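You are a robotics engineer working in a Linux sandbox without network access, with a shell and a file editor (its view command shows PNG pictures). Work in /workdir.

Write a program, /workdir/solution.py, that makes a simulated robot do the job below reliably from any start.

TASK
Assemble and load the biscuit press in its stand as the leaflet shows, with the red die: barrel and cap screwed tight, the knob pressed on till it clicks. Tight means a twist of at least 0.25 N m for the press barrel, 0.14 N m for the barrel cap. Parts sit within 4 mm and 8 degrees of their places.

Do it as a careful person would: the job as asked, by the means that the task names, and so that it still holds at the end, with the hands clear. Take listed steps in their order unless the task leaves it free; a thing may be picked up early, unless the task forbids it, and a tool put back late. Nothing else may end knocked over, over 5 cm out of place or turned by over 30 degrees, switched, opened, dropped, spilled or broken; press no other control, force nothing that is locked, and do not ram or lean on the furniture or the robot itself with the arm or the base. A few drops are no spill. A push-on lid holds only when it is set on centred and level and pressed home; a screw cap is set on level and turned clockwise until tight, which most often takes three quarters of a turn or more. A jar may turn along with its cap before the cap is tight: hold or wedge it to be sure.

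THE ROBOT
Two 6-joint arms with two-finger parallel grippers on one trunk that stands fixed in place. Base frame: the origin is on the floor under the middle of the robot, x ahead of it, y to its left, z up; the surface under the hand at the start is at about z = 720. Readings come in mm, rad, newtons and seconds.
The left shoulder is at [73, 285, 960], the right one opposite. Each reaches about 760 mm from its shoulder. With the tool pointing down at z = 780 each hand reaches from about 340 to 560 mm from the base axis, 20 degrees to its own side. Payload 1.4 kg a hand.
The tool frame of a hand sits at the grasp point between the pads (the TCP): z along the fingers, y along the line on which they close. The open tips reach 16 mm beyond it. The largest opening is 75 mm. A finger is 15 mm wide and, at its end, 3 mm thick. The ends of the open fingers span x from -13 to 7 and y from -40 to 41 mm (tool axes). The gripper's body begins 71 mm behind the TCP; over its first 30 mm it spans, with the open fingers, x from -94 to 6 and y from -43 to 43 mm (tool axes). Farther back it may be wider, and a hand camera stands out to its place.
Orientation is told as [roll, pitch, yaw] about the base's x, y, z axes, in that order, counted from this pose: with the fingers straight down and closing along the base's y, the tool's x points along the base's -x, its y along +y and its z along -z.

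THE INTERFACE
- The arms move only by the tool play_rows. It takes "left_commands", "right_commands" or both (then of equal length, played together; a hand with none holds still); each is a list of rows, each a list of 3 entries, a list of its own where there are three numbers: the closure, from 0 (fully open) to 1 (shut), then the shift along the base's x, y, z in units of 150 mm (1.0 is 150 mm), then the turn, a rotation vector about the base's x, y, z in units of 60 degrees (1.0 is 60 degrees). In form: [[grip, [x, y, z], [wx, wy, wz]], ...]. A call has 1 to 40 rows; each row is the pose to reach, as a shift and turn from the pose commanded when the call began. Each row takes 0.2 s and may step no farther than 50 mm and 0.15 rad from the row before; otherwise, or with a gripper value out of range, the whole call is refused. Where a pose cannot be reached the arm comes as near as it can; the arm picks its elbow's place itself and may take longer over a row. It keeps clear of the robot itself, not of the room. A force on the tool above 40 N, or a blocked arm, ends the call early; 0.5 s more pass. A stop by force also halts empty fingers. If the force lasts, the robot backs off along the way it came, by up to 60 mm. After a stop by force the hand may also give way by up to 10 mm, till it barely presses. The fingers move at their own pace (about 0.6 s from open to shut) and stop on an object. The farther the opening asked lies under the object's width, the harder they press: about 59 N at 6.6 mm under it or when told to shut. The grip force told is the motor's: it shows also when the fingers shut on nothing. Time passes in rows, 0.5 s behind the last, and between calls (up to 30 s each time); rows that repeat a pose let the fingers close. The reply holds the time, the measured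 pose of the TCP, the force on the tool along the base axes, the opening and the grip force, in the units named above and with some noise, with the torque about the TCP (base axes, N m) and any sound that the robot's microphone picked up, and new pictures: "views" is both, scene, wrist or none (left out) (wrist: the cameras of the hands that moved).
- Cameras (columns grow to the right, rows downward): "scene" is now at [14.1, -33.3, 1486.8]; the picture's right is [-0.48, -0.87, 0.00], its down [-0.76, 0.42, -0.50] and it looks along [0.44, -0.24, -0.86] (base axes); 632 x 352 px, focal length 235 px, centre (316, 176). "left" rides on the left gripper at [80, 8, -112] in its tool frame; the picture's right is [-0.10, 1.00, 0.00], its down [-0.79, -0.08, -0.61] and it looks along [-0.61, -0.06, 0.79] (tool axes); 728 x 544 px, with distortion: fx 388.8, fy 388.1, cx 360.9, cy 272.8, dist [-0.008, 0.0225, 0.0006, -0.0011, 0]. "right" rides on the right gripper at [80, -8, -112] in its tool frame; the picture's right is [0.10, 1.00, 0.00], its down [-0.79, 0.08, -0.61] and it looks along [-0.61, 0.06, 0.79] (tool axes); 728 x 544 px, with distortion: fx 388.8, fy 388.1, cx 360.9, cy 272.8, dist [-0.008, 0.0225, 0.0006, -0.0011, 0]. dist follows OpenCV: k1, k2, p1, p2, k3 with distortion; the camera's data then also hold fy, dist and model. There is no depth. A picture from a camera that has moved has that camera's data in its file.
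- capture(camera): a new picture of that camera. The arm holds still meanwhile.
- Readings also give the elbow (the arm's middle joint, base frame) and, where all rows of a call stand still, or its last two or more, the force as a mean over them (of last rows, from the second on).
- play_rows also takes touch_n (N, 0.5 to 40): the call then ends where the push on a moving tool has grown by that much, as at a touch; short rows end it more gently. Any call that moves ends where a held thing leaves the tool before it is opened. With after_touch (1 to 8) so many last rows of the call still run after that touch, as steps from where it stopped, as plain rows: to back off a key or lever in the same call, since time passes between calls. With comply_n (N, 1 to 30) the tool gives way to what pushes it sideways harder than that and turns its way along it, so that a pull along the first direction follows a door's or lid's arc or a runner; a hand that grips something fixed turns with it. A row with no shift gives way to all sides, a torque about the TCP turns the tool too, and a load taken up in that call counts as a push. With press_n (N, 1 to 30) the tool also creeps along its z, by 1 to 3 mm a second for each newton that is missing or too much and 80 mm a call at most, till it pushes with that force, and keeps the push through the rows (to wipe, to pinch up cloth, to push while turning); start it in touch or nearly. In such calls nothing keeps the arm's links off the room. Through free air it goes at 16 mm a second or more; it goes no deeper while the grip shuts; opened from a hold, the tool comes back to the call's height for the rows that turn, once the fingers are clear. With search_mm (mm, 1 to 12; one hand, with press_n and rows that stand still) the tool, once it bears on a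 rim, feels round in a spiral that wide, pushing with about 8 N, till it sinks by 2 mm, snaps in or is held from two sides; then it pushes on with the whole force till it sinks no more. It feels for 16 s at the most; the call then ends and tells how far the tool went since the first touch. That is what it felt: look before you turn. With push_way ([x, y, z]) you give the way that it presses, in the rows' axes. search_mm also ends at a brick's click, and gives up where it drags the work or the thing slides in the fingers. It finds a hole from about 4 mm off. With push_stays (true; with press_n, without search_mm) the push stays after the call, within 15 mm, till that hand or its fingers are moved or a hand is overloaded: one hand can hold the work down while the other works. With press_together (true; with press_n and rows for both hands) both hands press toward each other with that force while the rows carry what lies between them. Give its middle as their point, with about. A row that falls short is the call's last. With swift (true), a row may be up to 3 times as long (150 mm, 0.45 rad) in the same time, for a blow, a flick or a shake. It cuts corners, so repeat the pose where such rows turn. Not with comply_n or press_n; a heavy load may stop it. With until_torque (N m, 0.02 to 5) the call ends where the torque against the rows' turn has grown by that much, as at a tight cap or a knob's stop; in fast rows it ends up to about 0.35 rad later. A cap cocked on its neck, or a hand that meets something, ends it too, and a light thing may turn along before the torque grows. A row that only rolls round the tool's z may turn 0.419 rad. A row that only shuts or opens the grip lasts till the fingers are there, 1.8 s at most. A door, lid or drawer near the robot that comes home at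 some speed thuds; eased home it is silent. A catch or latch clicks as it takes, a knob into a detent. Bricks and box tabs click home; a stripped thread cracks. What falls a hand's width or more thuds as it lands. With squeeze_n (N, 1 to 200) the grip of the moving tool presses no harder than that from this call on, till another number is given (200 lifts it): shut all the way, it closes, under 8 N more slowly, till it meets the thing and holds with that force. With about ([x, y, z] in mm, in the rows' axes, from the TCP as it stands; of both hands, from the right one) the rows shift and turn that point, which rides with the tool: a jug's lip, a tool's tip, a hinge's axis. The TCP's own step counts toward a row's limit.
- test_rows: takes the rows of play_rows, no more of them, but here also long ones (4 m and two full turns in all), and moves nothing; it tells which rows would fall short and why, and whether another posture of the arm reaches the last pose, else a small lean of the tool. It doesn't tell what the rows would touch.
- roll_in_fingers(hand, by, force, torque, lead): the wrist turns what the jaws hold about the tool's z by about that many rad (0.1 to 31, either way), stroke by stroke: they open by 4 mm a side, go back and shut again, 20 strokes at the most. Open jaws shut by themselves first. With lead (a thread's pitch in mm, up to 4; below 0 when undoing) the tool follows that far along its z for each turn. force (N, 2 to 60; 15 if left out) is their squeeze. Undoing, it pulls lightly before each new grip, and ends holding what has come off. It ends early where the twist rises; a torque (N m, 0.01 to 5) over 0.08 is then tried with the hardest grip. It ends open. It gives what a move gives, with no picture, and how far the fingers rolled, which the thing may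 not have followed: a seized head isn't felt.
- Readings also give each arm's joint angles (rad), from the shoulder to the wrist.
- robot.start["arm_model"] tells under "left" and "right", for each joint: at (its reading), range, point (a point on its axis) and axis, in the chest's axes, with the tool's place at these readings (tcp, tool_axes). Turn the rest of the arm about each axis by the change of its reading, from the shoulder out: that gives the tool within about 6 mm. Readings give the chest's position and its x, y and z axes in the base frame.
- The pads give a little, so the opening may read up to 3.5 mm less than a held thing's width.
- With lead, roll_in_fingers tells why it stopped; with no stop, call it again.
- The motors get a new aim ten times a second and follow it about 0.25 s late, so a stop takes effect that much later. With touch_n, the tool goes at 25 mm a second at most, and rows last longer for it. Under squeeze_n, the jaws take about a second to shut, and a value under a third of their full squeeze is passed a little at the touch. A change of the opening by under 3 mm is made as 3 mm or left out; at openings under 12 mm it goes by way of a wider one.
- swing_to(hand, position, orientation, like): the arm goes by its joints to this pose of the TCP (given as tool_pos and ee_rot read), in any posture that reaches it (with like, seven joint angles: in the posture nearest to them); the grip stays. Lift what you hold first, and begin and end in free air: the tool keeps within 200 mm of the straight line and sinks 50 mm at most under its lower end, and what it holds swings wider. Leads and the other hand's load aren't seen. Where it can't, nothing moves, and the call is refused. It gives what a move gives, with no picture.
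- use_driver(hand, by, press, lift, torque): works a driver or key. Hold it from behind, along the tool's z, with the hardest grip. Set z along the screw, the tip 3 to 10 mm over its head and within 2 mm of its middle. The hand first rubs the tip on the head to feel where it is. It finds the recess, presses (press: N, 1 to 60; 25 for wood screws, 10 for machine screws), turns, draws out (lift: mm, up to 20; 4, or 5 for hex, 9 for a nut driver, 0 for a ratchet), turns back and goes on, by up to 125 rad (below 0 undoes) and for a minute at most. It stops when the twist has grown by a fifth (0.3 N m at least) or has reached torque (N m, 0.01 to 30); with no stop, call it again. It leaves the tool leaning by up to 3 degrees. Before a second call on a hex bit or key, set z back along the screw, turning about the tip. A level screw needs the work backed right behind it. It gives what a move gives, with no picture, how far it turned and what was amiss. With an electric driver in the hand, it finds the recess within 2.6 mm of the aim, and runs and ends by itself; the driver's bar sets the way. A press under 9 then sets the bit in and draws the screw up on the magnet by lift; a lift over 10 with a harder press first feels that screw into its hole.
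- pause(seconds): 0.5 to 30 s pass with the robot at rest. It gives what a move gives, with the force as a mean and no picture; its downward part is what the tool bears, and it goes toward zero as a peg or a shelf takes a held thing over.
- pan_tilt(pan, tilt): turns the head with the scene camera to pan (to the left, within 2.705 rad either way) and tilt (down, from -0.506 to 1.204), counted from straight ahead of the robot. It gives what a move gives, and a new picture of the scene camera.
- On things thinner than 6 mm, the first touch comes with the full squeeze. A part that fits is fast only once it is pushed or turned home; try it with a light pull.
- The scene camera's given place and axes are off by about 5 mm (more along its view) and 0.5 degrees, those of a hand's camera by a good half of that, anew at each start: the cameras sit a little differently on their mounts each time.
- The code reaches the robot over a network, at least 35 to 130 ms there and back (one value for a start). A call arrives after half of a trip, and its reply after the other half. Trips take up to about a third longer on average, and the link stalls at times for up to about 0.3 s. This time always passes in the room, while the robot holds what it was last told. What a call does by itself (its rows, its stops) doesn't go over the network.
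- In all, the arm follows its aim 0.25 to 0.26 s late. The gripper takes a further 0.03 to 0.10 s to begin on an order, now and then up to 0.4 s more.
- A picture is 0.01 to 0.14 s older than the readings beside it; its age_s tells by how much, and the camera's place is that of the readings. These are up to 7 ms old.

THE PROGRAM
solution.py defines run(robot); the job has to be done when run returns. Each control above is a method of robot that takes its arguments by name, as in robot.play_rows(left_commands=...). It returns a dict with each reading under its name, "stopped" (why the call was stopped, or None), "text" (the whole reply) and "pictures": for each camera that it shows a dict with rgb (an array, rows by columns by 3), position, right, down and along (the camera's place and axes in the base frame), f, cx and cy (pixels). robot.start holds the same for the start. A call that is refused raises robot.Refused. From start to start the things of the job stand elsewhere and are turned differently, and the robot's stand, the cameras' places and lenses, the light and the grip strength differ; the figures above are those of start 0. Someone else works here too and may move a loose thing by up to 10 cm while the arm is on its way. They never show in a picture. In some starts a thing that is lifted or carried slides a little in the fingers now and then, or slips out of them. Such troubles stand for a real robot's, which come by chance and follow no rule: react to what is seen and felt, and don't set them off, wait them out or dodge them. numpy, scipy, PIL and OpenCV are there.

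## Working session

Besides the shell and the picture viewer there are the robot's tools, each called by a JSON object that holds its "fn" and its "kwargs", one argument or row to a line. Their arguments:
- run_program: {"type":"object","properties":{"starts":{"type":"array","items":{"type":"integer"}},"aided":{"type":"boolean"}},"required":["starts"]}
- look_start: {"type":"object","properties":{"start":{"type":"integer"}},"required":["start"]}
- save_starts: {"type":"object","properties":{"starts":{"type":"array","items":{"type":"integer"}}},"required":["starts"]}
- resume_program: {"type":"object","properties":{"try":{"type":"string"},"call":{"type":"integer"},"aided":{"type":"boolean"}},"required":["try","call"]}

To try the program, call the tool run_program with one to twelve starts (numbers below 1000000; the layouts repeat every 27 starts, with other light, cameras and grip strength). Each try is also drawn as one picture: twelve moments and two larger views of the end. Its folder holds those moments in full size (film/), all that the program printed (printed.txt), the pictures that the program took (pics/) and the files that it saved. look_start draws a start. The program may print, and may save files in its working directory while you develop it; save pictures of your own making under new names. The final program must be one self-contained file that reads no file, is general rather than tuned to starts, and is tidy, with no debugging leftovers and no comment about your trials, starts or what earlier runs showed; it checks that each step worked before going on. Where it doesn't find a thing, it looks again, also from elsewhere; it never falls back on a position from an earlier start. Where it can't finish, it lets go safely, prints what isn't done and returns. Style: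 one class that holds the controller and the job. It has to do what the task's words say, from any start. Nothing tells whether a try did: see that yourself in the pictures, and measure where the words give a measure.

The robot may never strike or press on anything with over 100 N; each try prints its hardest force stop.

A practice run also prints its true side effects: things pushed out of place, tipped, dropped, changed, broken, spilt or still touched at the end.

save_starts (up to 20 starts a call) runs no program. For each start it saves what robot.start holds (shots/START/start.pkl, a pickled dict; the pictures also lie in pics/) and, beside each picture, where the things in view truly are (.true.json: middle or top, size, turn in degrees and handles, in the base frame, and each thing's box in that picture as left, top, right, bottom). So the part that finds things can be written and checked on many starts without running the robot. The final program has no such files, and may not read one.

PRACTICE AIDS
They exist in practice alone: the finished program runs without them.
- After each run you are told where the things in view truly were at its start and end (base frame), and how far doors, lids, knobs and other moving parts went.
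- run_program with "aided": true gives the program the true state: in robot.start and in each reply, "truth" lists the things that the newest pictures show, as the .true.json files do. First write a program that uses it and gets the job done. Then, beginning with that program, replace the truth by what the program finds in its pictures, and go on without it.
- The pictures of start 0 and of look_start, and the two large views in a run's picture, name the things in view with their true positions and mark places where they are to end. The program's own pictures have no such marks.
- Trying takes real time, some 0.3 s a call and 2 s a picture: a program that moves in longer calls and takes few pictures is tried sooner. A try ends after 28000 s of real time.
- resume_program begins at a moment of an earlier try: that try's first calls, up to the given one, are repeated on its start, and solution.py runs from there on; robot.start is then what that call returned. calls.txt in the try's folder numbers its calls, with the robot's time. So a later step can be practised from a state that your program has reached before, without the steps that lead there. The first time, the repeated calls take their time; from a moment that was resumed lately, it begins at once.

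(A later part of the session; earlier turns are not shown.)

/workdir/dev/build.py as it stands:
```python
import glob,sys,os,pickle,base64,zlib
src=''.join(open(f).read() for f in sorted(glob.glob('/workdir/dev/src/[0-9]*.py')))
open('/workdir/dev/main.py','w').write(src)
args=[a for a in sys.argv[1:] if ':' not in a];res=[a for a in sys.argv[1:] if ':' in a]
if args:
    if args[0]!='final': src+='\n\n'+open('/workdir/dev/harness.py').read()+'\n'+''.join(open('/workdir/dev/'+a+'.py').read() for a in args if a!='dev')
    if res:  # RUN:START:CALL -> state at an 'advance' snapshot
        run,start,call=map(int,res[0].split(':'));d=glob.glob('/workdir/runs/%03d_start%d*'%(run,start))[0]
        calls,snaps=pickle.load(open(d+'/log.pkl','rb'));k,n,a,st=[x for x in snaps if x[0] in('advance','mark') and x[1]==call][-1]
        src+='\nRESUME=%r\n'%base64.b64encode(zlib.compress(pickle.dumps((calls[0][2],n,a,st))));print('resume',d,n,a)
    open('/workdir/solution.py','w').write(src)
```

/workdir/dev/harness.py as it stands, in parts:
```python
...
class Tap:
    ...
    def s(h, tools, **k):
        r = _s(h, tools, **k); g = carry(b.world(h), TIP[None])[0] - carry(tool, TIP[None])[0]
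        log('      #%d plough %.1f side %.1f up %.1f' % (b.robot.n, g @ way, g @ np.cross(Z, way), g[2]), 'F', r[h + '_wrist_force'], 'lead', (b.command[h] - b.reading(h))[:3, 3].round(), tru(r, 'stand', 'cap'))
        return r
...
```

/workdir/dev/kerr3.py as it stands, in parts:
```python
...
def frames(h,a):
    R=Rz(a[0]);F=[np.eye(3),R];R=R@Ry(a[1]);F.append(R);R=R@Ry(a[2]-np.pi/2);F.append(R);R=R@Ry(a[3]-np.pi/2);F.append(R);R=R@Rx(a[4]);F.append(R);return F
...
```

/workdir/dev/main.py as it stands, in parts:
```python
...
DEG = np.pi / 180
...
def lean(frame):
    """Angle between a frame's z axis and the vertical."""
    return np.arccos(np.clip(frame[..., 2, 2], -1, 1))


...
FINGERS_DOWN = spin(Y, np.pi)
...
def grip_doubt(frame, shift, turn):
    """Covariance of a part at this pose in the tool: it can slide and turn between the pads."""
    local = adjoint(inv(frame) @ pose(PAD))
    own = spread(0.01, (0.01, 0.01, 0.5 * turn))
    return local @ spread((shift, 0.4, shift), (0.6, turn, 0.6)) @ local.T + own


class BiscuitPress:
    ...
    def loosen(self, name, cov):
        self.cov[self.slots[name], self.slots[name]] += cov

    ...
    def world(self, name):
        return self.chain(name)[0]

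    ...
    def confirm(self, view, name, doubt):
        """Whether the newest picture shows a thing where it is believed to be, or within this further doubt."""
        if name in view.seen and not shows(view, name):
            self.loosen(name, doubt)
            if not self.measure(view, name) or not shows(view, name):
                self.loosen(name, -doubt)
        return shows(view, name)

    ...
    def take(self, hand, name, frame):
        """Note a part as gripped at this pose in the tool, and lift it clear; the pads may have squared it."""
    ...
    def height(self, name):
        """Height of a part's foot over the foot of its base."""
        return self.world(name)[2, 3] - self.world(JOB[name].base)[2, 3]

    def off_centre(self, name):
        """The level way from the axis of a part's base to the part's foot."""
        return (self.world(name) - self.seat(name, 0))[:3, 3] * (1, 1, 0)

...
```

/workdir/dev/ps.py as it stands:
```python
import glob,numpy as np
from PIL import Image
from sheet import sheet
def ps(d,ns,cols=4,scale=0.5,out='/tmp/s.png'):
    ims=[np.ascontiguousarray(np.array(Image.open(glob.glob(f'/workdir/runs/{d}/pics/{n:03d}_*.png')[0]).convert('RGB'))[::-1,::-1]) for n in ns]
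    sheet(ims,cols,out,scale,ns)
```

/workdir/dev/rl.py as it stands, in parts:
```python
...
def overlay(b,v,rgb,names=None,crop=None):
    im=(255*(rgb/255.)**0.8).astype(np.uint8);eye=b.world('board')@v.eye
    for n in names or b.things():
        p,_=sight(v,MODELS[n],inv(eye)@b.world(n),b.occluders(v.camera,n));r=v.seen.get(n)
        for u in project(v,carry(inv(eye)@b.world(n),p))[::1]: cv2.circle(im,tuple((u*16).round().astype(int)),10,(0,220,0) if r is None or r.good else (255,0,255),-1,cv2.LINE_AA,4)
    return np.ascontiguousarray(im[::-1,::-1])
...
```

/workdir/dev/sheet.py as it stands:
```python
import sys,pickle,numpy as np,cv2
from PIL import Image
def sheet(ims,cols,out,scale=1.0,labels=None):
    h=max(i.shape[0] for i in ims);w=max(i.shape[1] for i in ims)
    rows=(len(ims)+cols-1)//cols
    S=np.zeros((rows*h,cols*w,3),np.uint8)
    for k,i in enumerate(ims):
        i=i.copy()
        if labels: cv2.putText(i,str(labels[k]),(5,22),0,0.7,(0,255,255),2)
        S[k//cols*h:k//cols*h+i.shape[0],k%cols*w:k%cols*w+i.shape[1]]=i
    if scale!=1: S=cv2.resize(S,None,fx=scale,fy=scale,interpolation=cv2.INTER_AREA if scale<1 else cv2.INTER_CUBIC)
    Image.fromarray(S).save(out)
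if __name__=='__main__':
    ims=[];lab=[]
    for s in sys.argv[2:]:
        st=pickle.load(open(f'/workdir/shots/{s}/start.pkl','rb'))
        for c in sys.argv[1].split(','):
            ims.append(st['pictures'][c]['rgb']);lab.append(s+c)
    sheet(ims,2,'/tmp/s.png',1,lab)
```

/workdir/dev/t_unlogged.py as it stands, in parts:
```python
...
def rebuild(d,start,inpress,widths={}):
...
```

View /tmp/s.png

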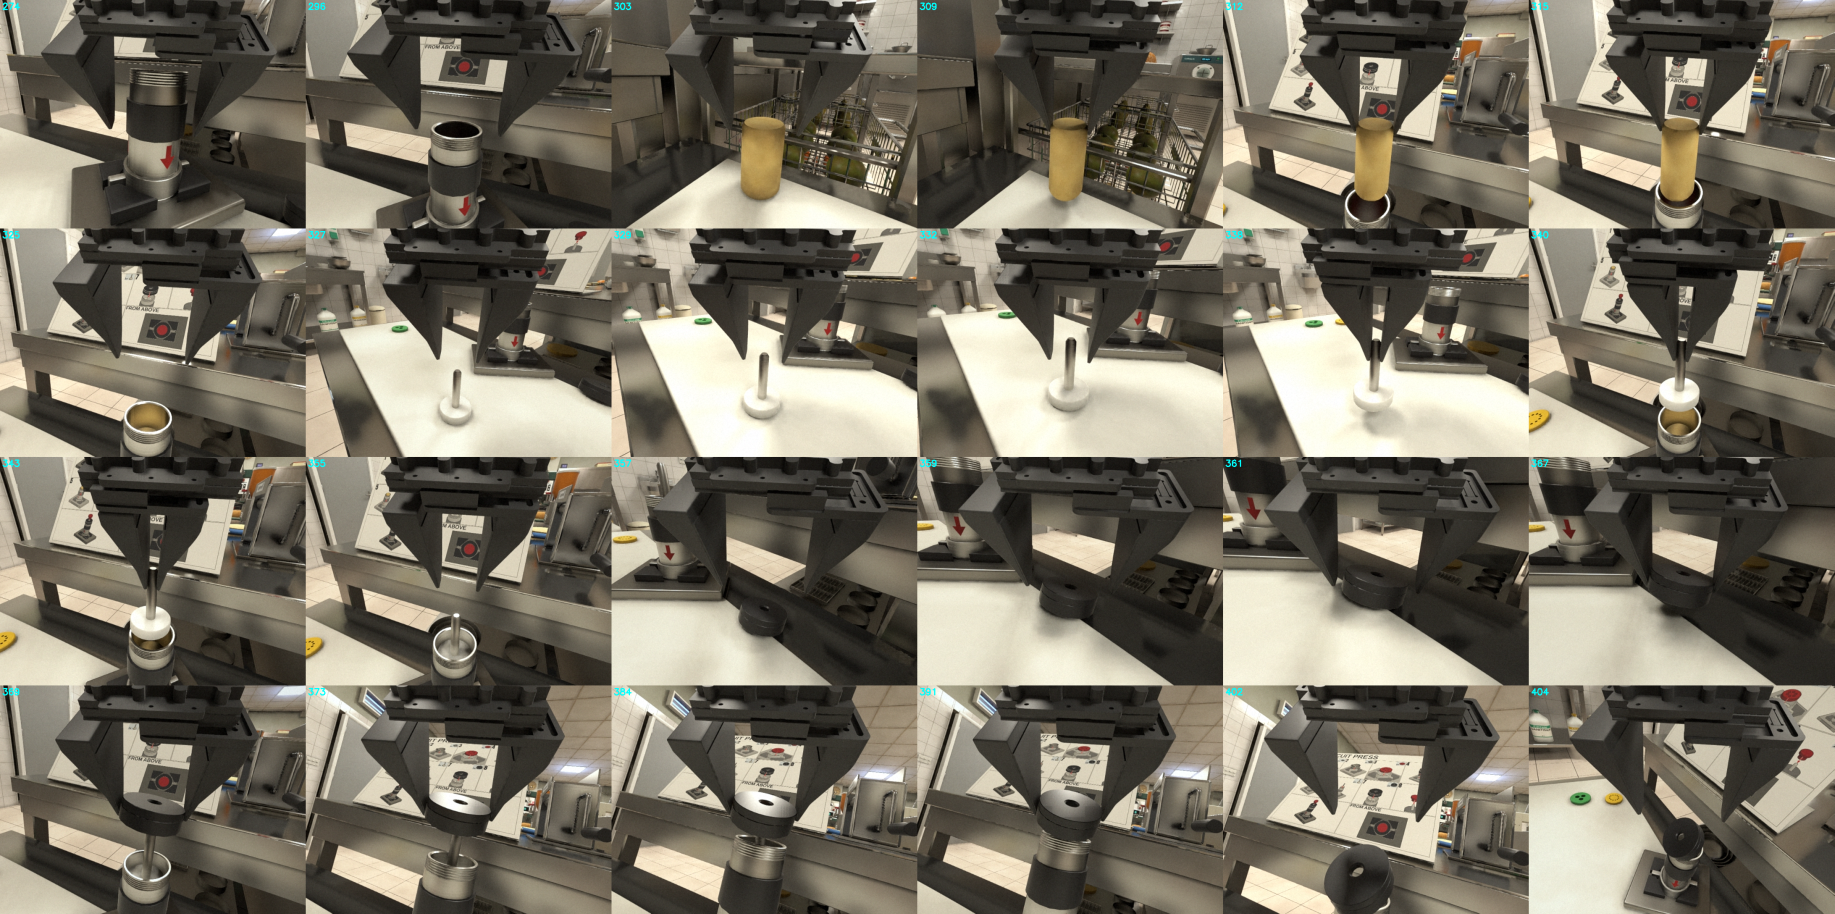

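```bash
cd /workdir/dev; ./py.sh <<'E'
from ps import ps
ps('057_start178',[361,367,369,373,384,391],3,0.85)
E
cat t_unlogged.py; cat py.sh; sed -n 360,404p ../runs/057_start178/calls.txt | tr '\n' ';'
```

```text
"rebuild a filter state from the pictures of a run without log"
from rl import *
import json
def rebuild(d,start,inpress,widths={}):
    st=pickle.load(open(f'/workdir/shots/{start}/start.pkl','rb'))
    files=sorted((f for f in glob.glob(f'/workdir/runs/{d}/pics/*.png') if '/000' not in f),key=lambda f:int(f.split('/')[-1].split('_')[0]))
    P={int(f.split('/')[-1].split('_')[0]):f for f in files}
    def pic(f): return {**json.load(open(f[:-3]+'json')),'rgb':np.array(Image.open(f).convert('RGB'))}
    R=Record(start=st,pan_tilt=lambda **k:{**st,'pictures':{'scene':pic(files[0])}});b=BiscuitPress(R);mount={h:b.frames[h,'camera'].copy() for h in SIDE}
    b.find_board()
    def setp(r,h,t): r[h+'_tool_pos']=t[:3,3];r[h+'_ee_rot']=Rotation.from_matrix((t@FINGERS_DOWN)[:3,:3]).as_euler('xyz')
    def look(n,fingers=False,w=75):
        h=P[n].split('_')[-1][:-4];p=pic(P[n]);r=dict(st);setp(r,h,camera_pose(p)@inv(mount[h]));setp(r,other_hand(h),parking(other_hand(h)));r[h+'_gripper_width']=w
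        b.note(r);return b.study(h,p,fingers)
    ns=list(P)[1:11];views=[look(n,i%5<2) for i,n in enumerate(ns)]
    for name in MODELS:
        if name not in b.frames and name not in inpress: b.find(name,views)
    for name in inpress: b.believe(name,inv(b.world('stand'))@b.seat(name,JOB[name].seat),spread(1,1),'stand')
    return b,look,P
#!/bin/bash
# run python from stdin with dev/ importable
cd /workdir/dev; export OMP_NUM_THREADS=1 OPENBLAS_NUM_THREADS=1; rm -f /tmp/s.png /tmp/s2.png; python - "$@"
360 816.7 s play_rows;361 817.8 s play_rows;362 821.7 s play_rows;363 822.5 s play_rows;364 826.5 s play_rows;365 827.3 s play_rows;366 831.2 s play_rows;367 832.1 s play_rows;368 835.9 s play_rows;369 836.7 s play_rows;370 848.9 s play_rows;371 852.8 s play_rows;372 853.6 s play_rows;373 855.7 s play_rows;374 856.6 s play_rows;375 858.4 s play_rows;376 859.2 s play_rows;377 861.4 s play_rows;378 864.2 s play_rows;379 865.0 s play_rows;380 867.0 s play_rows;381 867.8 s play_rows;382 869.9 s play_rows;383 870.7 s play_rows;384 898.5 s play_rows;385 903.8 s play_rows;386 904.6 s play_rows;387 906.3 s play_rows;388 910.6 s play_rows;389 911.4 s play_rows;390 913.4 s play_rows;391 915.9 s play_rows;392 916.7 s play_rows;393 920.5 s play_rows;394 921.4 s play_rows;395 933.0 s play_rows;396 933.9 s play_rows;397 935.9 s play_rows;398 936.7 s play_rows;399 938.6 s play_rows;400 939.4 s play_rows;401 941.6 s play_rows;402 944.3 s play_rows;403 945.1 s play_rows;404 947.1 s play_rows;
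```

View /tmp/s.png

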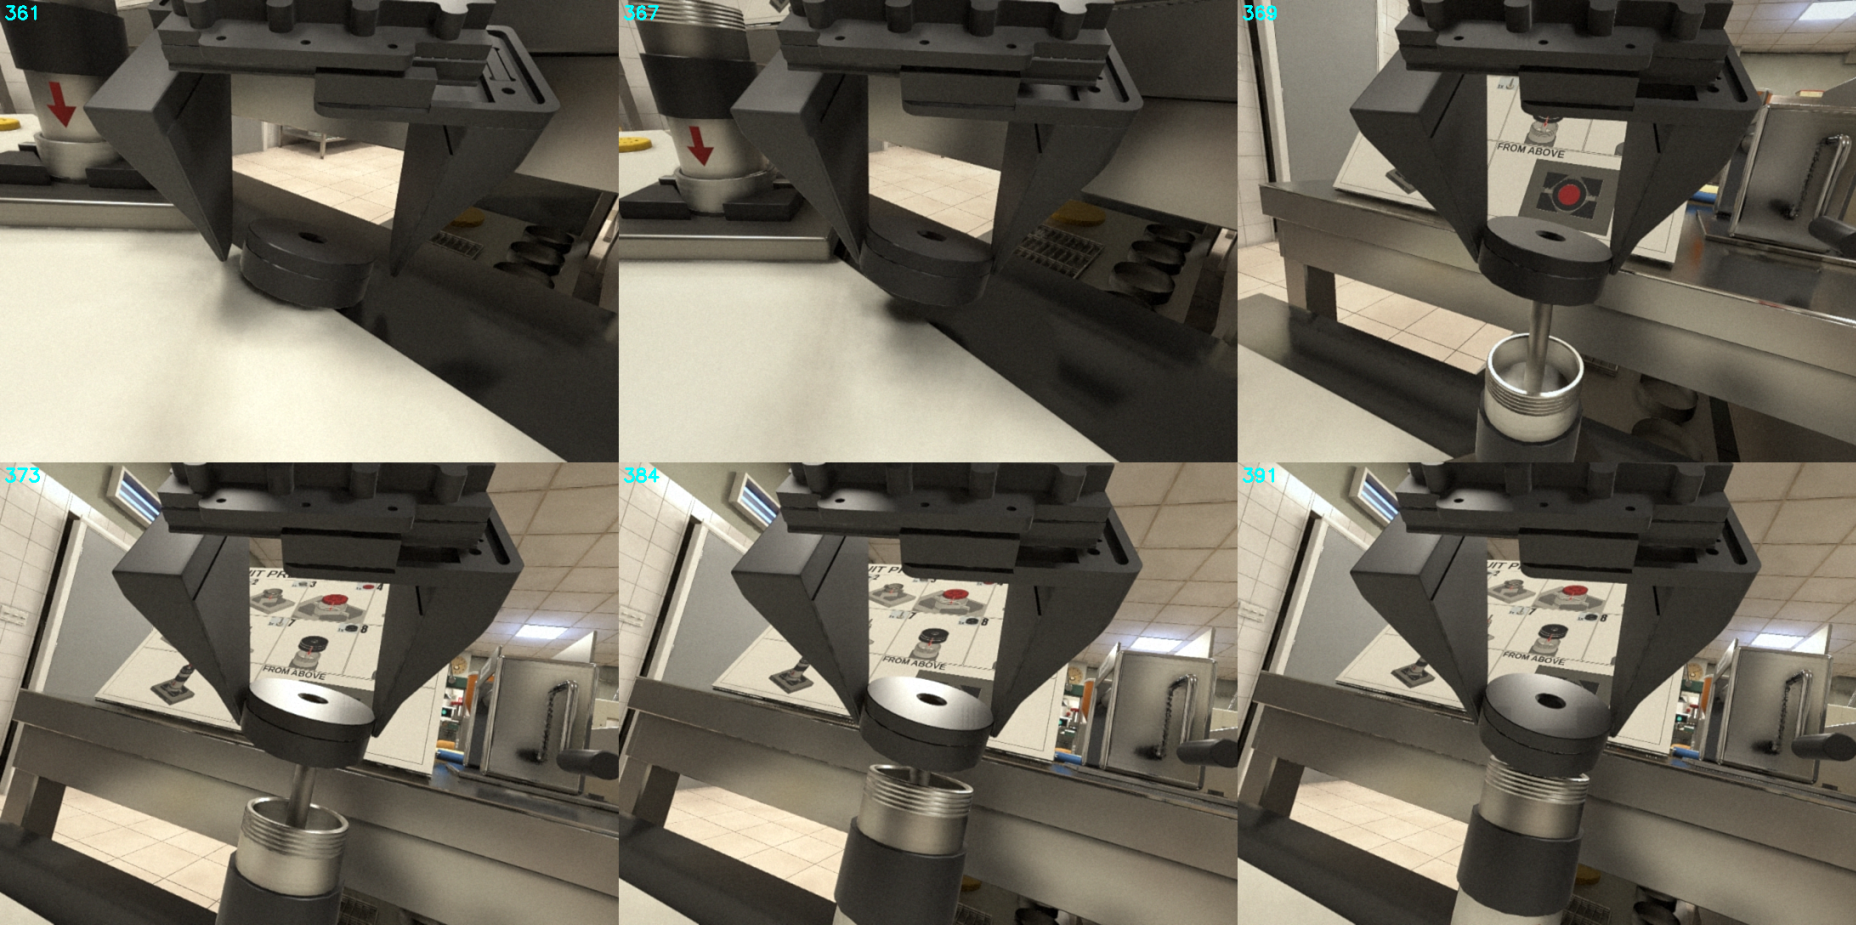

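```bash
cd /workdir; sed -n 240,690p solution.py
```

```text
    return np.vstack([np.linspace(a, b, n, endpoint=False) for a, b, n in zip(route, route[1:], counts)] + [route[-1]])


# ---------------------------------------------------------------- models

BOARD_TOP, TABLE_TOP = 730.0, 720.0
BOARD_HALF, STAND_HALF, BLOCKS_HALF = np.array([(360.0, 140.0), (75.0, 55.0), (48.0, 34.0)])


def outline(corners, z):
    """The sides of a level polygon as line segments."""
    return [((*a, z), (*b, z)) for a, b in zip(corners, np.roll(corners, -1, 0))]


def rectangle(x0, x1, y0, y1):
    return [(x0, y0), (x1, y0), (x1, y1), (x0, y1)]


def prism(corners, z0, z1):
    return [(*corner, z) for corner in corners for z in (z0, z1)]


def rings(*circles, count=8):
    """Points on level circles (radius, z) round the z axis."""
    angles = np.arange(count) * 2 * np.pi / count
    return np.vstack([np.c_[r * np.cos(angles), r * np.sin(angles), np.full(count, z)] for r, z in circles])


def along(lines, step):
    """Points and tangents spaced along line segments."""
    points, tangents = [np.zeros((0, 3))], [np.zeros((0, 3))]
    for a, b in np.array(lines, float):
        count = max(1, int(norm(b - a) / step))
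        points.append(a + np.outer((np.arange(count) + 0.5) / count, b - a))
        tangents.append(np.tile((b - a) / norm(b - a), (count, 1)))
    return np.vstack(points), np.vstack(tangents)


def model(circles=(), lines=(), walls=(), tubes=(), hulls=(), tints=(), step=2.0, rests=(0,), side=90, lookalikes=()):
    """A thing in its own frame (z up from its foot).

    circles (r, z), lines (a, b) and the sides of walls (r, z0, z1) show as edges in a picture;
    tubes (inner r, outer r, z0, z1) and convex hulls are its solid; tints pair a colour with
    points that show it. Its axis may lean by any of its rests (degrees, the usual one first), and
    is laid down leaning by side. Moved by one of its lookalikes, it shows nearly the same edges.
    """
    points, tangents = along(lines, step)
    for r, z in circles:
        circle = rings((r, z), count=int(2 * np.pi * r / step))
        points, tangents = np.vstack([points, circle]), np.vstack([tangents, np.cross(Z, circle) / r])
    skin = [rings((r, z0), (r, (z0 + z1) / 2), (r, z1), count=12) for _, r, z0, z1 in tubes]
    skin = np.vstack(skin + [np.array(hull, float) for hull in hulls] or [points])
    planes = [np.unique(ConvexHull(hull).equations.round(5), axis=0) for hull in hulls]
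    centre = (skin.min(0) + skin.max(0)) / 2
    return Record(points=points, tangents=tangents, walls=walls, tubes=tubes, planes=planes, tints=tints,
                  skin=skin, centre=centre, size=norm(skin - centre, axis=1).max(), rests=rests, side=side,
                  lookalikes=np.reshape(lookalikes, (-1, 4, 4)))


def board_model():
    top = rectangle(-359.6, 359.6, -139.6, 139.6)
    inner, outer = (along(outline(rectangle(-360 - d, 360 + d, -140 - d, 140 + d), 0), 50)[0] for d in (-14, 12))
    return model(lines=outline(top, -0.9), hulls=[prism(top, -10, -0.9)], step=6,
                 tints=[("pale", inner), ("dim", outer)])


def stand_model():
    base = rectangle(-74.15, 74.15, -54.4, 54.4)
    block = np.array([(47.8, 4.9), (47.8, 33.7), (10, 33.7), (34.6, 4.9)])
    blocks = [block * signs for signs in product((1, -1), repeat=2)]
    lines = outline(base, 0.5) + outline(base, 15.5)
    lines += [side for corners in blocks for z in (16.55, 28) for side in outline(corners, z)]
    return model(lines=lines, hulls=[prism(base, 0, 15.5)] + [prism(b, 16.55, 28) for b in blocks], step=3,
                 tints=[("dim", np.array(list(product((-65, -30, 30, 65), (-45, -18, 18, 45), (15,)))))])


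def ring_model():
    wings = [rectangle(side * 28.5, side * 43.6, -3.7, 3.7) for side in (1, -1)]
    lines = [side for wing in wings for z in (0.3, 15.8) for side in outline(wing, z)[:3]]
    lines += [((*corner, 0.3), (*corner, 15.8)) for wing in wings for corner in wing[1:3]]
    return model(circles=[(28.62, 24.3), (26.33, 24.3), (28.7, 0.3), (18, 5), (25.4, 5)], lines=2 * lines,
                 walls=[(29, 1, 23)], tubes=[(26.3, 28.6, 0.3, 24.3), (18, 28, 0.3, 5)],
                 hulls=[prism(wing, 0.3, 15.8) for wing in wings],
                 tints=[("steel", rings((27, 12), (20, 3)))], rests=(0, 90, 180),
                 lookalikes=spin(Z, np.arange(15, 180, 15) * DEG))


def die_model(colour):
    return model(circles=[(23.93, 7.9), (23.68, 0.75)], walls=[(24, 2, 6)], tubes=[(0, 23.7, 0, 7.9)],
                 tints=[(colour, rings((20, 6), (4, 8)))])


MODELS = {
    "board": board_model(),
    "stand": stand_model(),
    "green die": die_model("green"),
    "yellow die": die_model("yellow"),
    "die": die_model("red"),
    "knob": model(circles=[(17.5, 25.8), (17.7, 16.2), (11.7, 12), (11.5, 0.3)], walls=[(17.8, 17, 24), (11.7, 1, 12)],
                  tubes=[(0, 17.5, 16.2, 25.8), (0, 14, 14, 16.2), (0, 11.5, 0, 14), (0, 10, 25.8, 28.5)],
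                  tints=[("red", rings((14, 21), (7, 8)))], rests=(0, 70, 90, 180), side=95),
    "dough": model(circles=[(18.6, 69.6), (19.4, 1.2)], walls=[(20, 3, 67)],
                   tubes=[(0, 18.6, 0, 69.6), (0, 19.9, 4, 66)],
                   tints=[("yellow", rings((14, 8), (14, 35), (12, 67), count=6))], rests=(0, 90)),
    "cap": model(circles=[(28.9, 18.7), (28.7, 0.2), (26.5, 0.2)] + 3 * [(6.9, 19), (7, 12)], walls=[(28.9, 2, 17)],
                 tubes=[(26.5, 28.7, 0.2, 18.7), (0, 28.7, 12, 18.7)], tints=[("dark", rings((24, 5), (20, 15)))],
                 rests=(0, 90, 180), lookalikes=pose(18.9 * Z, np.pi * X)),
    "barrel": model(circles=[(24.47, 0), (24.47, 99.7), (21.5, 0), (21.5, 99.7), (26.8, 44.9), (26.8, 74.9)],
                    walls=[(24.6, 3, 43), (24.6, 77, 97), (27, 47, 73)],
                    tubes=[(21.5, 24.47, 0, 99.7), (21.5, 26.8, 44.9, 74.9)],
                    tints=[("dark", rings((27, 53), (27, 61), (27, 69), count=18)[np.arange(54) % 18 < 2])],
                    rests=(90, 0, 180), lookalikes=pose(np.outer((100, 120), Z), np.pi * X)),
    "ring": ring_model(),
    "plunger": model(circles=[(20.26, 12.1), (20.5, 0.3), (3, 66.3)],
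                     walls=[(20.7, 1, 11), (4.9, 14, 62)] + 2 * [(4.6, 63, 63.5), (4.1, 64, 64.5), (3.6, 65, 65.5)],
                     tubes=[(0, 20.26, 0.3, 12.1), (0, 4.9, 12.1, 63), (0, 3, 63, 66.3)],
                     tints=[("steel", rings((16, 8), (1, 45)))], rests=(0, 107), side=107),
}

# The counters behind and to the right of the work table, and what stands on them, in the board's frame.
SURROUNDINGS = model(hulls=[prism(rectangle(-900, 900, 235, 900), -300, 145),
                            prism(rectangle(-900, 900, 285, 900), 0, 420),
                            prism(rectangle(397, 900, -120, 900), 100, 145),
                            prism(rectangle(410, 900, -120, 900), -300, 145),
                            prism(rectangle(460, 900, -120, 900), 0, 220)])

# The robot's own table and, round the z axis, the foot of an arm.
TRUNK = model(hulls=[prism(rectangle(-200, 165, -445, 445), 760, 866)])
ARM_FOOT = model(tubes=[(0, 62, -100, 52)], circles=[(62, 0)])


def squeezed(shape, axis, width):
    """A soft, round shape that is pressed to this width along an axis of its frame."""
    factor = width / (2 * shape.walls[0][0])
    press = np.eye(3) - (1 - factor) * np.outer(axis, axis)
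    return Record(**{**vars(shape), "points": shape.points @ press, "tangents": shape.tangents @ press,
                     "walls": np.array(shape.walls) * (factor, 1, 1),
                     "tubes": np.array(shape.tubes) * (1, factor, 1, 1)})


def finger_model(width):
    """The fingers' edges as their own camera sees them."""
    chains = np.array([[(5.9, 2.6, 16.3), (6.1, 7.4, -11.5), (6.35, 23.2, -50)],
                       [(5, 0, 15.9), (-8.2, 0, 14.8), (-44, 1.6, -28.4)]]) + (0, width / 2, 0)
    return model(lines=[chain[i:i + 2] * (1, side, 1) for chain in chains for i in (0, 1) for side in (1, -1)])


@cache
def hand_model(width):
    """The solid of a gripper with its wrist and its camera, in the tool frame."""
    wrist, camera = product((-86, -2), (-42, 42), (-208, -101)), product((-2, 101), (-22, 22), (-135, -101))
    return model(hulls=finger_hulls(width) + [list(wrist), list(camera)])


def distance(shape, points):
    """Lower bound of the distance from points (in the shape's frame) to its solid; negative inside."""
    out = np.full(points.shape[:-1], np.inf)
    radius, z = np.hypot(points[..., 0], points[..., 1]), points[..., 2]
    for _, outer, z0, z1 in shape.tubes:
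        out = np.minimum(out, np.maximum(radius - outer, np.maximum(z0 - z, z - z1)))
    for planes in shape.planes:
        out = np.minimum(out, (points @ planes[:, :3].T + planes[:, 3]).max(-1))
    return out


def eased(gap, bonus):
    """A gap that counts as wider by up to the bonus, as long as it is a gap."""
    return gap + np.clip(1.5 * gap, 0, bonus)


def hidden(shape, points, eye, skin=0.25):
    """Which of the points the shape hides from the eye; all in the shape's frame."""
    rays, out = eye - points, np.zeros(len(points), bool)
    a = (rays[:, :2] ** 2).sum(1) + 1e-12
    b, c = (points[:, :2] * rays[:, :2]).sum(1), (points[:, :2] ** 2).sum(1)
    with np.errstate(all="ignore"):
        for inner, outer, z0, z1 in shape.tubes:
            ends = (np.array([[z0 + skin], [z1 - skin]]) - points[:, 2]) / rays[:, 2]
            first, last = np.maximum(ends.min(0), 0), np.minimum(ends.max(0), 1)
            t = np.array([first, last, np.clip(-b / a, first, last)])
            radius = np.sqrt(a * t * t + 2 * b * t + c)
            out |= (first < last) & (radius[2] < outer - skin) & (radius.max(0) > inner + skin * (inner > 0))
        for planes in shape.planes:
            rate = rays @ planes[:, :3].T
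            t = -(points @ planes[:, :3].T + planes[:, 3] + skin) / rate
            out |= np.where(rate < 0, t, 0).max(1).clip(0) < np.where(rate >= 0, t, 1).min(1).clip(None, 1)
    return out


# ---------------------------------------------------------------- pictures

def ramp(values, low, high):
    return np.clip((values - low) / (high - low), 0, 1)


def smooth(rgb):
    return cv2.GaussianBlur(np.float32(rgb), (0, 0), 0.7)


def gradients(view):
    image = smooth(view.rgb)
    return cv2.Sobel(image, -1, 1, 0, scale=1 / 8), cv2.Sobel(image, -1, 0, 1, scale=1 / 8)


def make_view(picture):
    """A picture with its lens and its colour classes (0 to 255); free marks the usable pixels."""
    red, green, blue = cv2.split(smooth(picture["rgb"]))
    bright = np.maximum(np.maximum(red, green), blue) + 10
    shade = bright / np.percentile(np.minimum(green, red), 92)
    tints = {"red": ramp((red - np.maximum(green, blue)) / bright, 0.25, 0.4),
             "green": ramp((green - np.maximum(red, blue)) / bright, 0.04, 0.14)}
    tints["yellow"] = ramp((np.minimum(red, green) - blue) / bright, 0.16, 0.26) * (1 - tints["red"])
    plain = 1 - np.maximum.reduce(list(tints.values()))
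    tints.update(dark=ramp(shade, 0.62, 0.45) * plain, dim=ramp(shade, 0.9, 0.7),
                 steel=ramp(shade, 0.08, 0.2) * plain, pale=ramp(shade, 0.6, 0.8))
    return Record(rgb=picture["rgb"], tints={name: np.uint8(255 * tint) for name, tint in tints.items()},
                  focal=np.float32([picture["f"], picture.get("fy", picture["f"])]),
                  centre=np.float32([picture["cx"], picture["cy"]]),
                  lens=np.float32(picture.get("dist", np.zeros(5))),
                  free=np.ones(red.shape, np.uint8), flow=None, ahead=None, seen={})


def camera_pose(picture):
    axes = np.array([picture["right"], picture["down"], picture["along"]], float).T
    return pose(picture["position"], Rotation.from_matrix(axes).as_rotvec())


def project(view, points):
    """Pixels of points in the camera's frame."""
    depth = np.maximum(points[..., 2], 1)
    x, y = points[..., 0] / depth, points[..., 1] / depth
    k1, k2, p1, p2, _ = view.lens
    r = np.minimum(x * x + y * y, 3)
    gain = 1 + r * (k1 + r * k2) + 2 * (p1 * y + p2 * x).clip(-0.01, 0.01)
    return np.stack([x * gain + p2 * r, y * gain + p1 * r], -1) * view.focal + view.centre


def sample(image, pixels):
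    """Image values at an (m, n, 2) array of pixels; zero outside."""
    return cv2.remap(image, np.float32(pixels).clip(-9, 9999), None, cv2.INTER_LINEAR)


def cover(view, free, points):
    """Clear the mask where a convex piece lies, given by its corners in the camera's frame."""
    if points[:, 2].min() > 5:
        corners = cv2.convexHull(project(view, points).round().astype(np.int32))
        cv2.fillConvexPoly(free, corners, 0)
        cv2.polylines(free, [corners], True, 0, 5)


def flow(view, blur):
    """Edge directions as doubled-angle vectors of about unit length, blurred."""
    if view.flow is None:
        dx, dy = gradients(view)
        xx, yy, xy = (cv2.transform(pair, np.full((1, 3), 1 / 3)) for pair in (dx * dx, dy * dy, dx * dy))
        weight = view.free / (xx + yy + 6 + cv2.GaussianBlur(xx + yy, (0, 0), 3))
        view.flow = np.float16(np.dstack([(xx - yy) * weight, 2 * xy * weight]))
    return cv2.GaussianBlur(np.float32(view.flow), (0, 0), blur)


def edges(shape, eye):
    """Edge points and tangents of a shape that it does not itself hide from the eye."""
    sides = []
    for r, z0, z1 in shape.walls:
        opening = np.arccos(r / max(r, np.hypot(eye[0], eye[1])))
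        for angle in np.arctan2(eye[1], eye[0]) + np.array([opening, -opening]):
            sides.append([(r * np.cos(angle), r * np.sin(angle), z) for z in (z0, z1)])
    points, tangents = (np.vstack(pair) for pair in zip((shape.points, shape.tangents), along(sides, 2)))
    shown = ~hidden(shape, points, eye)
    return points[shown], tangents[shown]


def concealed(points, others):
    """Which points of the camera's frame lie behind other things, given as (shape, pose)."""
    out = np.zeros(len(points), bool)
    for shape, frame in others:
        back = inv(frame)
        out |= hidden(shape, carry(back, points), back[:3, 3], -0.3)
    return out


def sight(view, shape, frame, others):
    """The edges of a shape at a pose (camera frame) that the picture can show."""
    points, tangents = edges(shape, inv(frame)[:3, 3])
    seen = carry(frame, points)
    pixels = project(view, seen)
    shown = (seen[:, 2] > 30) & (pixels > 3).all(1) & (pixels < np.array(view.free.shape[::-1]) - 4).all(1)
    free = sample(view.free, pixels[None])[0] > 0
    shown &= free if view.ahead is None else free | (seen @ view.ahead[:3] + view.ahead[3] > 0)
    shown[shown] = ~concealed(seen[shown], others)
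    return points[shown], tangents[shown]


def image_normals(view, frame, points, tangents):
    pixels = project(view, carry(frame, points))
    way = project(view, carry(frame, points + 0.1 * tangents)) - pixels
    return pixels, way[:, ::-1] * (-1, 1) / (norm(way, axis=1, keepdims=True) + 1e-9)


def thin(points, tangents, most):
    keep = np.linspace(0, len(points) - 1, min(most, len(points))).astype(int)
    return points[keep], tangents[keep]


def colour_votes(view, shape, frames, middle, free, others=()):
    """For poses near a middle one: the summed colour agreement of the tint points, and how many show."""
    agree, shown = np.zeros((2, len(frames)))
    eye = inv(middle)[:3, 3]
    for tint, points in shape.tints:
        if len(shape.walls):
            points = carry(spin(Z, np.arctan2(eye[1], eye[0])), points)
            points = points[(distance(shape, points) < 0) | ~hidden(shape, points, eye)]
        points = points[~concealed(carry(middle, points), others)]
        if len(points):
            pixels = project(view, carry(np.float32(frames), np.float32(points)))
            usable = sample(free, pixels)
            agree += (sample(view.tints[tint], pixels) * usable).sum(1) / 255
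            shown += usable.sum(1)
    return agree, shown


def edge_votes(view, frames, middle, points, tangents, field, free):
    """For poses near a middle one: the summed edge agreement of the points, and how many show."""
    x, y = image_normals(view, middle, points, tangents)[1].T
    pixels = project(view, carry(np.float32(frames), np.float32(points)))
    found, usable = sample(field, pixels), sample(free, pixels)
    return (found[..., 0] * usable) @ (x * x - y * y) + (found[..., 1] * usable) @ (2 * x * y), usable.sum(1)


def pixel_slopes(view, frame, points, normals):
    """How a small motion of the frame moves each point's pixel along its normal."""
    seen = carry(frame, points)
    pull = normals * view.focal / seen[:, 2:]
    pull = np.c_[pull, -(pull * seen[:, :2]).sum(1) / seen[:, 2]] @ frame[:3, :3]
    return np.c_[pull, np.cross(points, pull)]


def anneal(view, shape, guess, cov, others):
    """Coarse pose search: ever narrower random draws from the prior, kept by edges and colour.

    The wider the prior is in the picture, the more searches are made; each gives one pose.
    """
    points, tangents = thin(*sight(view, shape, guess, others), 110)
    if len(points) < 12:
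        return
    root = np.linalg.cholesky(cov)
    slopes = pixel_slopes(view, guess, points, image_normals(view, guess, points, tangents)[1])
    doubt = np.sqrt(((slopes @ root) ** 2).sum(1).mean())
    for _ in range(int(np.clip(doubt / 4, 1, 8))):
        best, width = np.zeros((1, 6)), 1.3
        while doubt * width > 1.2:
            count = int(np.clip(150 * doubt * width, 600, 6000))
            draws = np.vstack([best, CHANCE.choice(best, count) + width * CHANCE.standard_normal((count, 6))])
            frames = guess @ nudge(draws @ root.T)
            field = flow(view, 4 if doubt * width > 14 else 2.5 if doubt * width > 5 else 1.2)
            score = edge_votes(view, frames, frames[0], points, tangents, field, view.free)[0] / len(points)
            agree, shown = colour_votes(view, shape, frames, frames[0], view.free, others)
            score *= (agree + 2) / (shown + 2) * np.exp(-0.004 * (draws**2).sum(1))
            best, width = draws[np.argsort(-score)[:25]], width * 0.4
        yield guess @ nudge(root @ best[0])


def edge_offsets(contrast, pixels, normals, reach):
    """The three strongest edges across each pixel's normal: their offsets and weights."""
    steps = np.arange(-reach - 1, reach + 1.01, 0.5)
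    line = pixels[:, None] + steps[:, None] * normals[:, None]
    dx, dy = (sample(image, line) for image in contrast)
    x, y = normals[:, 0, None, None], normals[:, 1, None, None]
    across, aside = (np.sqrt((g**2).mean(2)) for g in (dx * x + dy * y, dy * x - dx * y))
    before, here, after = across[:, :-2], across[:, 1:-1], across[:, 2:]
    peak = (here > before) & (here >= after) & (here > 1.2) & (aside[:, 1:-1] < 0.5 * here + 0.3)
    offsets = steps[1:-1] + 0.25 * (before - after) / np.minimum(before - 2 * here + after, -1e-6)
    order = np.argsort(-here * peak, 1)[:, :3]
    return np.take_along_axis(offsets * peak, order, 1), np.take_along_axis(ramp(here, 0, 8) * peak, order, 1)


def refine(view, shape, frame, guess, cov, others):
    """Pull a pose onto the picture's edges, against a prior; None if too little of the shape shows."""
    prior, contrast = inv(cov), gradients(view)
    for reach, scale in ((4, 2), (3, 1.2), (2, 0.7)):
        points, tangents = sight(view, shape, frame, others)
        if len(points) < 16:
            return None
        pixels, normals = image_normals(view, frame, points, tangents)
        offsets, strengths = edge_offsets(contrast, pixels, normals, reach)
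        slopes, rows = pixel_slopes(view, frame, points, normals), np.arange(len(points))
        for _ in range(4):
            misses = offsets - ((project(view, carry(frame, points)) - pixels) * normals).sum(1)[:, None]
            weights = strengths / (1 + (misses / scale) ** 2) ** 2
            miss, weight = misses[rows, weights.argmax(1)], weights.max(1)
            information = prior + slopes.T @ (slopes * weight[:, None])
            pull = slopes.T @ (weight * miss) - prior @ twist(inv(guess) @ frame)
            frame = frame @ nudge(solve(information, pull))
    step = twist(inv(guess) @ frame)
    agree, shown = colour_votes(view, shape, frame[None], frame, view.free, others)
    allowed = np.maximum(1, 0.45 * view.focal[0] / carry(frame, points)[:, 2])
    matched = ((abs(misses) < allowed[:, None]) * ramp(strengths, 0, 0.3)).max(1)
    support = matched.mean() * (agree[0] + 3) / (shown[0] + 3)
    return Record(frame=frame, cov=inv(information), support=support, surprise=step @ prior @ step,
                  count=len(points), share=len(points) / len(edges(shape, inv(frame)[:3, 3])[0]))


def fit(view, shape, guess, cov, others=()):
    """The best fit of a shape to a picture from a prior pose (camera frame), or None."""
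    results = [refine(view, shape, start, guess, cov, others) for start in anneal(view, shape, guess, cov, others)]
    return max(filter(None, results), key=lambda result: result.support - result.surprise / 200, default=None)


def in_view(view, point, margin=90):
    """Whether a point of the camera's frame lies in or near the picture."""
    pixel = project(view, point)
    return point[2] > 40 and (pixel > -margin).all() and (pixel < np.array(view.free.shape[::-1]) + margin).all()


def shows(view, name):
    """Whether a picture has confirmed a thing."""
    return name in view.seen and view.seen[name].good


def shortlist(shape, views, masks, groups, tile=120.0, count=8):
    """The most promising distinct poses among groups of candidates (turn, positions), over all views."""
    sources = [(view, inv(view.eye), flow(view, 2.0), free) for view, free in zip(views, masks)]
    scores, poses = [np.zeros(0)], [np.zeros((0, 4, 4))]
    for turn, spots in groups:
        tiles = np.floor(spots[:, :2] / tile) @ (1, 1000)
        for key in np.unique(tiles):
            frames = pose(spots[tiles == key]) @ turn
            middle = pose(spots[tiles == key].mean(0)) @ turn
            usable = [source for source in sources if in_view(source[0], (source[1] @ middle)[:3, 3])]
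            usable = sorted(usable, key=lambda source: norm((source[1] @ middle)[:3, 3]))[:4]
            agree, shown = sum((np.array(colour_votes(view, shape, back @ frames, back @ middle, free))
                                for view, back, _, free in usable), np.zeros((2, len(frames))))
            colour = agree / (shown + 1)
            frames, colour = frames[colour > 0.45], colour[colour > 0.45]
            if len(frames):
                agree, shown = sum(np.array(edge_votes(
                    view, back @ frames, back @ middle, *thin(*edges(shape, inv(back @ middle)[:3, 3]), 60),
                    field, free)) for view, back, field, free in usable)
                score = agree / (shown + 40) * colour
                kept = np.argsort(score)[-40:]
                scores.append(score[kept])
                poses.append(frames[kept])
    poses, best = np.vstack(poses)[np.argsort(-np.concatenate(scores))], []
    while len(poses) and len(best) < count:
        best.append(poses[0])
        poses = poses[(norm(poses[:, :3, 3] - best[-1][:3, 3], axis=1) > 14)
                      | (poses[:, :3, 2] @ best[-1][:3, 2] < 0.7)]
    return best


def grid(*axes):
```

{"fn": "save_starts", "kwargs": {
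  "starts": [178,141,147]
}}

```text
shots/178: start.pkl, pics/000_scene.true.json, pics/000_right.true.json, pics/000_left.true.json
shots/141: start.pkl, pics/000_scene.true.json, pics/000_right.true.json, pics/000_left.true.json
shots/147: start.pkl, pics/000_scene.true.json, pics/000_right.true.json, pics/000_left.true.json
```

```bash
cd /workdir/dev; cat rl.py; cat sheet.py; ls ../runs | tail -50 | tr '\n' ' '
```

```text
"load harness logs"
import sys,pickle,glob,time,copy;sys.path.insert(0,'/workdir/dev')
from main import *
from PIL import Image
from truths import truth
from sheet import sheet
np.set_printoptions(precision=1,suppress=True,linewidth=220)
TN={'stand':'press stand','ring':'winged nose ring','die':'flower die','green die':'clover die','yellow die':'ring die','barrel':'press barrel','dough':'dough log','plunger':'plunger','cap':'barrel cap','knob':'plunger knob','board':'white prep board'}
def dirs(n,s='*'): return sorted(glob.glob(f'/workdir/runs/{int(n):03d}_start{s}'),key=lambda d:int(d.split('start')[-1]))
class Run:
    def __init__(s,d,start=None):
        if start is not None: d=dirs(d,start)[0]
        s.d=d;s.start=int(d.split('start')[-1].split('_')[0]);s.calls,s.snaps=pickle.load(open(d+'/log.pkl','rb'))
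        s.files=sorted((f for f in glob.glob(d+'/pics/*.png') if not f.split('/')[-1].startswith('000')),key=lambda f:int(f.split('/')[-1].split('_')[0]))
        s.pn={};k=0
        for i,c in enumerate(s.calls):
            for cam in (c[2]['pictures'] if i else ()): s.pn[i,cam]=s.files[k];assert s.files[k].endswith(cam+'.png');k+=1
    def pic(s,n,cam): return {**s.calls[n][2]['pictures'][cam],'rgb':np.array(Image.open(s.pn[n,cam]).convert('RGB'))}
    def bot(s,n,kind='study'):
        k,n,a,st=[x for x in s.snaps if x[0]==kind and x[1]==n][0];b=BiscuitPress.__new__(BiscuitPress);b.__dict__.update(copy.deepcopy(st));b.reply=s.calls[n][2];b.views=[];b.__dict__.setdefault('phantoms',{n:[] for n in MODELS});return b,a
    def looks(s): return [(x[1],x[2][0]) for x in s.snaps if x[0]=='study']
    def restudy(s,n):
        b,(h,f)=s.bot(n);v=b.study(h,s.pic(n,h),f);return b,v
def overlay(b,v,rgb,names=None,crop=None):
    im=(255*(rgb/255.)**0.8).astype(np.uint8);eye=b.world('board')@v.eye
    for n in names or b.things():
        p,_=sight(v,MODELS[n],inv(eye)@b.world(n),b.occluders(v.camera,n));r=v.seen.get(n)
        for u in project(v,carry(inv(eye)@b.world(n),p))[::1]: cv2.circle(im,tuple((u*16).round().astype(int)),10,(0,220,0) if r is None or r.good else (255,0,255),-1,cv2.LINE_AA,4)
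    return np.ascontiguousarray(im[::-1,::-1])
def show(run,ns,cols=2,over=True,scale=1.0):
    ims=[]
    for n in ns:
        b,(h,eye)=run.bot(n,'studied');b0,v=run.restudy(n);v.eye=eye;rgb=run.pic(n,h)['rgb']
        ims.append(overlay(b,v,rgb) if over else np.ascontiguousarray(rgb[::-1,::-1]))
    sheet(ims,cols,'/tmp/s.png',scale,ns)
def terr(b,s,n):
    T=truth(s%27);B=T['white prep board'];Bp=pose([*B['centre'][:2],730],Z*B['yaw']*DEG)
    f=inv(b.world('board'))@b.world(n);sk=carry(f,MODELS[n].skin);c=carry(f,MODELS[n].centre[None])[0]
    return c-carry(inv(Bp),np.array([T[TN[n]]['centre']]))[0],lean(f)/DEG-T[TN[n]]['tilt']
import sys,pickle,numpy as np,cv2
from PIL import Image
def sheet(ims,cols,out,scale=1.0,labels=None):
    h=max(i.shape[0] for i in ims);w=max(i.shape[1] for i in ims)
    rows=(len(ims)+cols-1)//cols
    S=np.zeros((rows*h,cols*w,3),np.uint8)
    for k,i in enumerate(ims):
        i=i.copy()
        if labels: cv2.putText(i,str(labels[k]),(5,22),0,0.7,(0,255,255),2)
        S[k//cols*h:k//cols*h+i.shape[0],k%cols*w:k%cols*w+i.shape[1]]=i
    if scale!=1: S=cv2.resize(S,None,fx=scale,fy=scale,interpolation=cv2.INTER_AREA if scale<1 else cv2.INTER_CUBIC)
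    Image.fromarray(S).save(out)
if __name__=='__main__':
    ims=[];lab=[]
    for s in sys.argv[2:]:
        st=pickle.load(open(f'/workdir/shots/{s}/start.pkl','rb'))
        for c in sys.argv[1].split(','):
            ims.append(st['pictures'][c]['rgb']);lab.append(s+c)
    sheet(ims,2,'/tmp/s.png',1,lab)
051_start40 051_start48 052_start123 052_start124 052_start125 052_start126 052_start137 052_start139 052_start144 052_start160 053_start124 053_start139 053_start27 053_start43 053_start66 053_start67 053_start70 053_start76 054_start127 054_start128 054_start129 054_start130 054_start131 054_start132 054_start134 054_start135 054_start136 054_start138 054_start140 054_start151 056_start127 056_start151 056_start27 056_start30 056_start32 056_start48 056_start51 056_start53 057_start141 057_start142 057_start143 057_start145 057_start146 057_start147 057_start148 057_start149 057_start150 057_start154 057_start157 057_start178 
```

```bash
cd /workdir/dev; python build.py; time ./py.sh <<'E'
from t_unlogged import *
b,look,P=rebuild('057_start178',178,['ring','die','barrel','dough','plunger'])
def rep(n,v): print(n,{k:(round(r.support,2),round(r.surprise),r.good) for k,r in v.seen.items()})
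for n in (355,357,359,361):
    v=look(n,w=34 if n==355 else 75);rep(n,v);print('  cap',b.world('cap')[:3,3],lean(b.world('cap'))/DEG,b.world('cap')[:3,2]*100)
fr=inv(b.world('right'))@b.world('cap');print('in tool',fr[:3,3],np.degrees(np.arctan2(fr[0,2],-fr[2,2])),np.degrees(np.arcsin(fr[1,2])))
b.lift=lambda *a:None;b.inspect=lambda *a:None
b.take('right','cap',fr)
pickle.dump({k:v for k,v in b.__dict__.items() if k not in('robot','lift','inspect')},open('/tmp/b178.pkl','wb'))
ims=[]
for n in (367,369,373,384,391):
    b.loosen('cap',grip_doubt(b.frames['cap'],1,2))
    v=look(n,w=57);rep(n,v);b.confirm(v,'cap',grip_doubt(b.frames['cap'],5,12));rep(n,v)
    fr=b.frames['cap'];print('  in tool',fr[:3,3],np.degrees(np.arctan2(fr[0,2],-fr[2,2])),np.degrees(np.arcsin(fr[1,2])),'lean',lean(b.world('cap'))/DEG,'h',b.height('cap'),b.off_centre('cap'),'tool lean',lean(b.world('right')@FINGERS_DOWN)/DEG)
    ims.append(overlay(b,v,np.array(Image.open(P[n]).convert('RGB')))[180:480,220:520])
sheet(ims,5,'/tmp/s.png',1.3)
E
```

```text
355 {'stand': (np.float64(0.71), 1, np.True_), 'board': (np.float64(0.99), 3, np.True_), 'yellow die': (np.float64(0.74), 0, np.True_), 'barrel': (np.float64(0.59), 3, np.True_), 'plunger': (np.float64(0.69), 3, np.True_)}
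  cap [ 602.7 -308.5  728.2] 14.95694267272171 [25.8 -1.4 96.6]
357 {'stand': (np.float64(0.69), 3, np.True_), 'board': (np.float64(0.92), 5, np.True_), 'yellow die': (np.float64(0.95), 1, np.True_), 'cap': (np.float64(0.76), 0, np.True_), 'barrel': (np.float64(0.81), 1, np.True_), 'ring': (np.float64(0.76), 1, np.True_)}
  cap [ 603.1 -310.1  728.8] 15.31462965561635 [26.4 -1.4 96.4]
359 {'stand': (np.float64(0.76), 2, np.True_), 'board': (np.float64(1.0), 0, np.True_), 'yellow die': (np.float64(0.91), 1, np.True_), 'cap': (np.float64(0.7), 2, np.True_), 'barrel': (np.float64(0.79), 1, np.True_), 'ring': (np.float64(0.65), 0, np.True_)}
  cap [ 603.2 -310.5  728.6] 15.10069071976971 [26.  -1.1 96.5]
361 {'stand': (np.float64(0.73), 1, np.True_), 'board': (np.float64(0.9), 0, np.True_), 'yellow die': (np.float64(0.84), 0, np.True_), 'cap': (np.float64(0.75), 1, np.True_), 'barrel': (np.float64(0.85), 0, np.True_), 'ring': (np.float64(0.68), 1, np.True_)}
  cap [ 603.2 -310.5  728.7] 14.985836999423888 [25.8 -0.9 96.6]
in tool [ 7.7  1.7 19. ] -38.89188719206153 -10.415617865197605
367 {'stand': (np.float64(0.7), 1, np.True_), 'board': (np.float64(0.87), 0, np.True_), 'yellow die': (np.float64(0.89), 0, np.True_), 'cap': (np.float64(0.83), 1, np.True_), 'barrel': (np.float64(0.83), 1, np.True_), 'ring': (np.float64(0.64), 0, np.True_)}
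367 {'stand': (np.float64(0.7), 1, np.True_), 'board': (np.float64(0.87), 0, np.True_), 'yellow die': (np.float64(0.89), 0, np.True_), 'cap': (np.float64(0.83), 1, np.True_), 'barrel': (np.float64(0.83), 1, np.True_), 'ring': (np.float64(0.64), 0, np.True_)}
  in tool [ 7.3  1.5 18.2] -39.476935728058166 -9.35831613647389 lean 15.802820987884141 h -8.487228248837482 [  22.8 -158.2   -0. ] tool lean 26.449510425567386
369 {'stand': (np.float64(0.54), 2, np.True_), 'board': (np.float64(0.97), 0, np.True_), 'cap': (np.float64(0.74), 2, np.True_), 'barrel': (np.float64(0.66), 2, np.True_), 'plunger': (np.float64(0.78), 2, np.True_)}
369 {'stand': (np.float64(0.54), 2, np.True_), 'board': (np.float64(0.97), 0, np.True_), 'cap': (np.float64(0.74), 2, np.True_), 'barrel': (np.float64(0.66), 2, np.True_), 'plunger': (np.float64(0.78), 2, np.True_)}
  in tool [ 6.9  1.8 18.7] -39.39861433451907 -10.237877647615804 lean 7.523088617755026 h 147.60526852952546 [-3.8  1.5  0. ] tool lean 37.759348565415436
373 {'cap': (np.float64(0.6), 0, np.True_), 'barrel': (np.float64(0.65), 5, np.True_), 'plunger': (np.float64(0.85), 0, np.True_)}
373 {'cap': (np.float64(0.6), 0, np.True_), 'barrel': (np.float64(0.65), 5, np.True_), 'plunger': (np.float64(0.85), 0, np.True_)}
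  in tool [ 7.   1.7 18.6] -39.29264075511448 -10.20922491115143 lean 18.721202043982707 h 135.34962293523176 [-7.5  2.3  0. ] tool lean 58.00857153506454
384 {'cap': (np.float64(0.43), 4, np.True_), 'barrel': (np.float64(0.72), 6, np.True_)}
384 {'cap': (np.float64(0.43), 4, np.True_), 'barrel': (np.float64(0.72), 6, np.True_)}
  in tool [ 6.6  1.8 19.2] -35.259024682041805 -10.28515497444142 lean 23.937677891565166 h 117.80123858644549 [-3.3  3.2  0. ] tool lean 59.58692060139797
391 {'board': (np.float64(0.97), 0, np.True_), 'cap': (np.float64(0.57), 9, np.True_), 'barrel': (np.float64(0.68), 3, np.True_)}
391 {'board': (np.float64(0.97), 0, np.True_), 'cap': (np.float64(0.57), 9, np.True_), 'barrel': (np.float64(0.68), 3, np.True_)}
  in tool [ 6.1  1.7 19.8] -29.229121994738705 -10.703996140436889 lean 29.39756417261857 h 113.45551110691383 [-8.5 -0.2  0. ] tool lean 59.10159511134277
real	0m27.059s
user	0m24.942s
sys	0m0.395s
```

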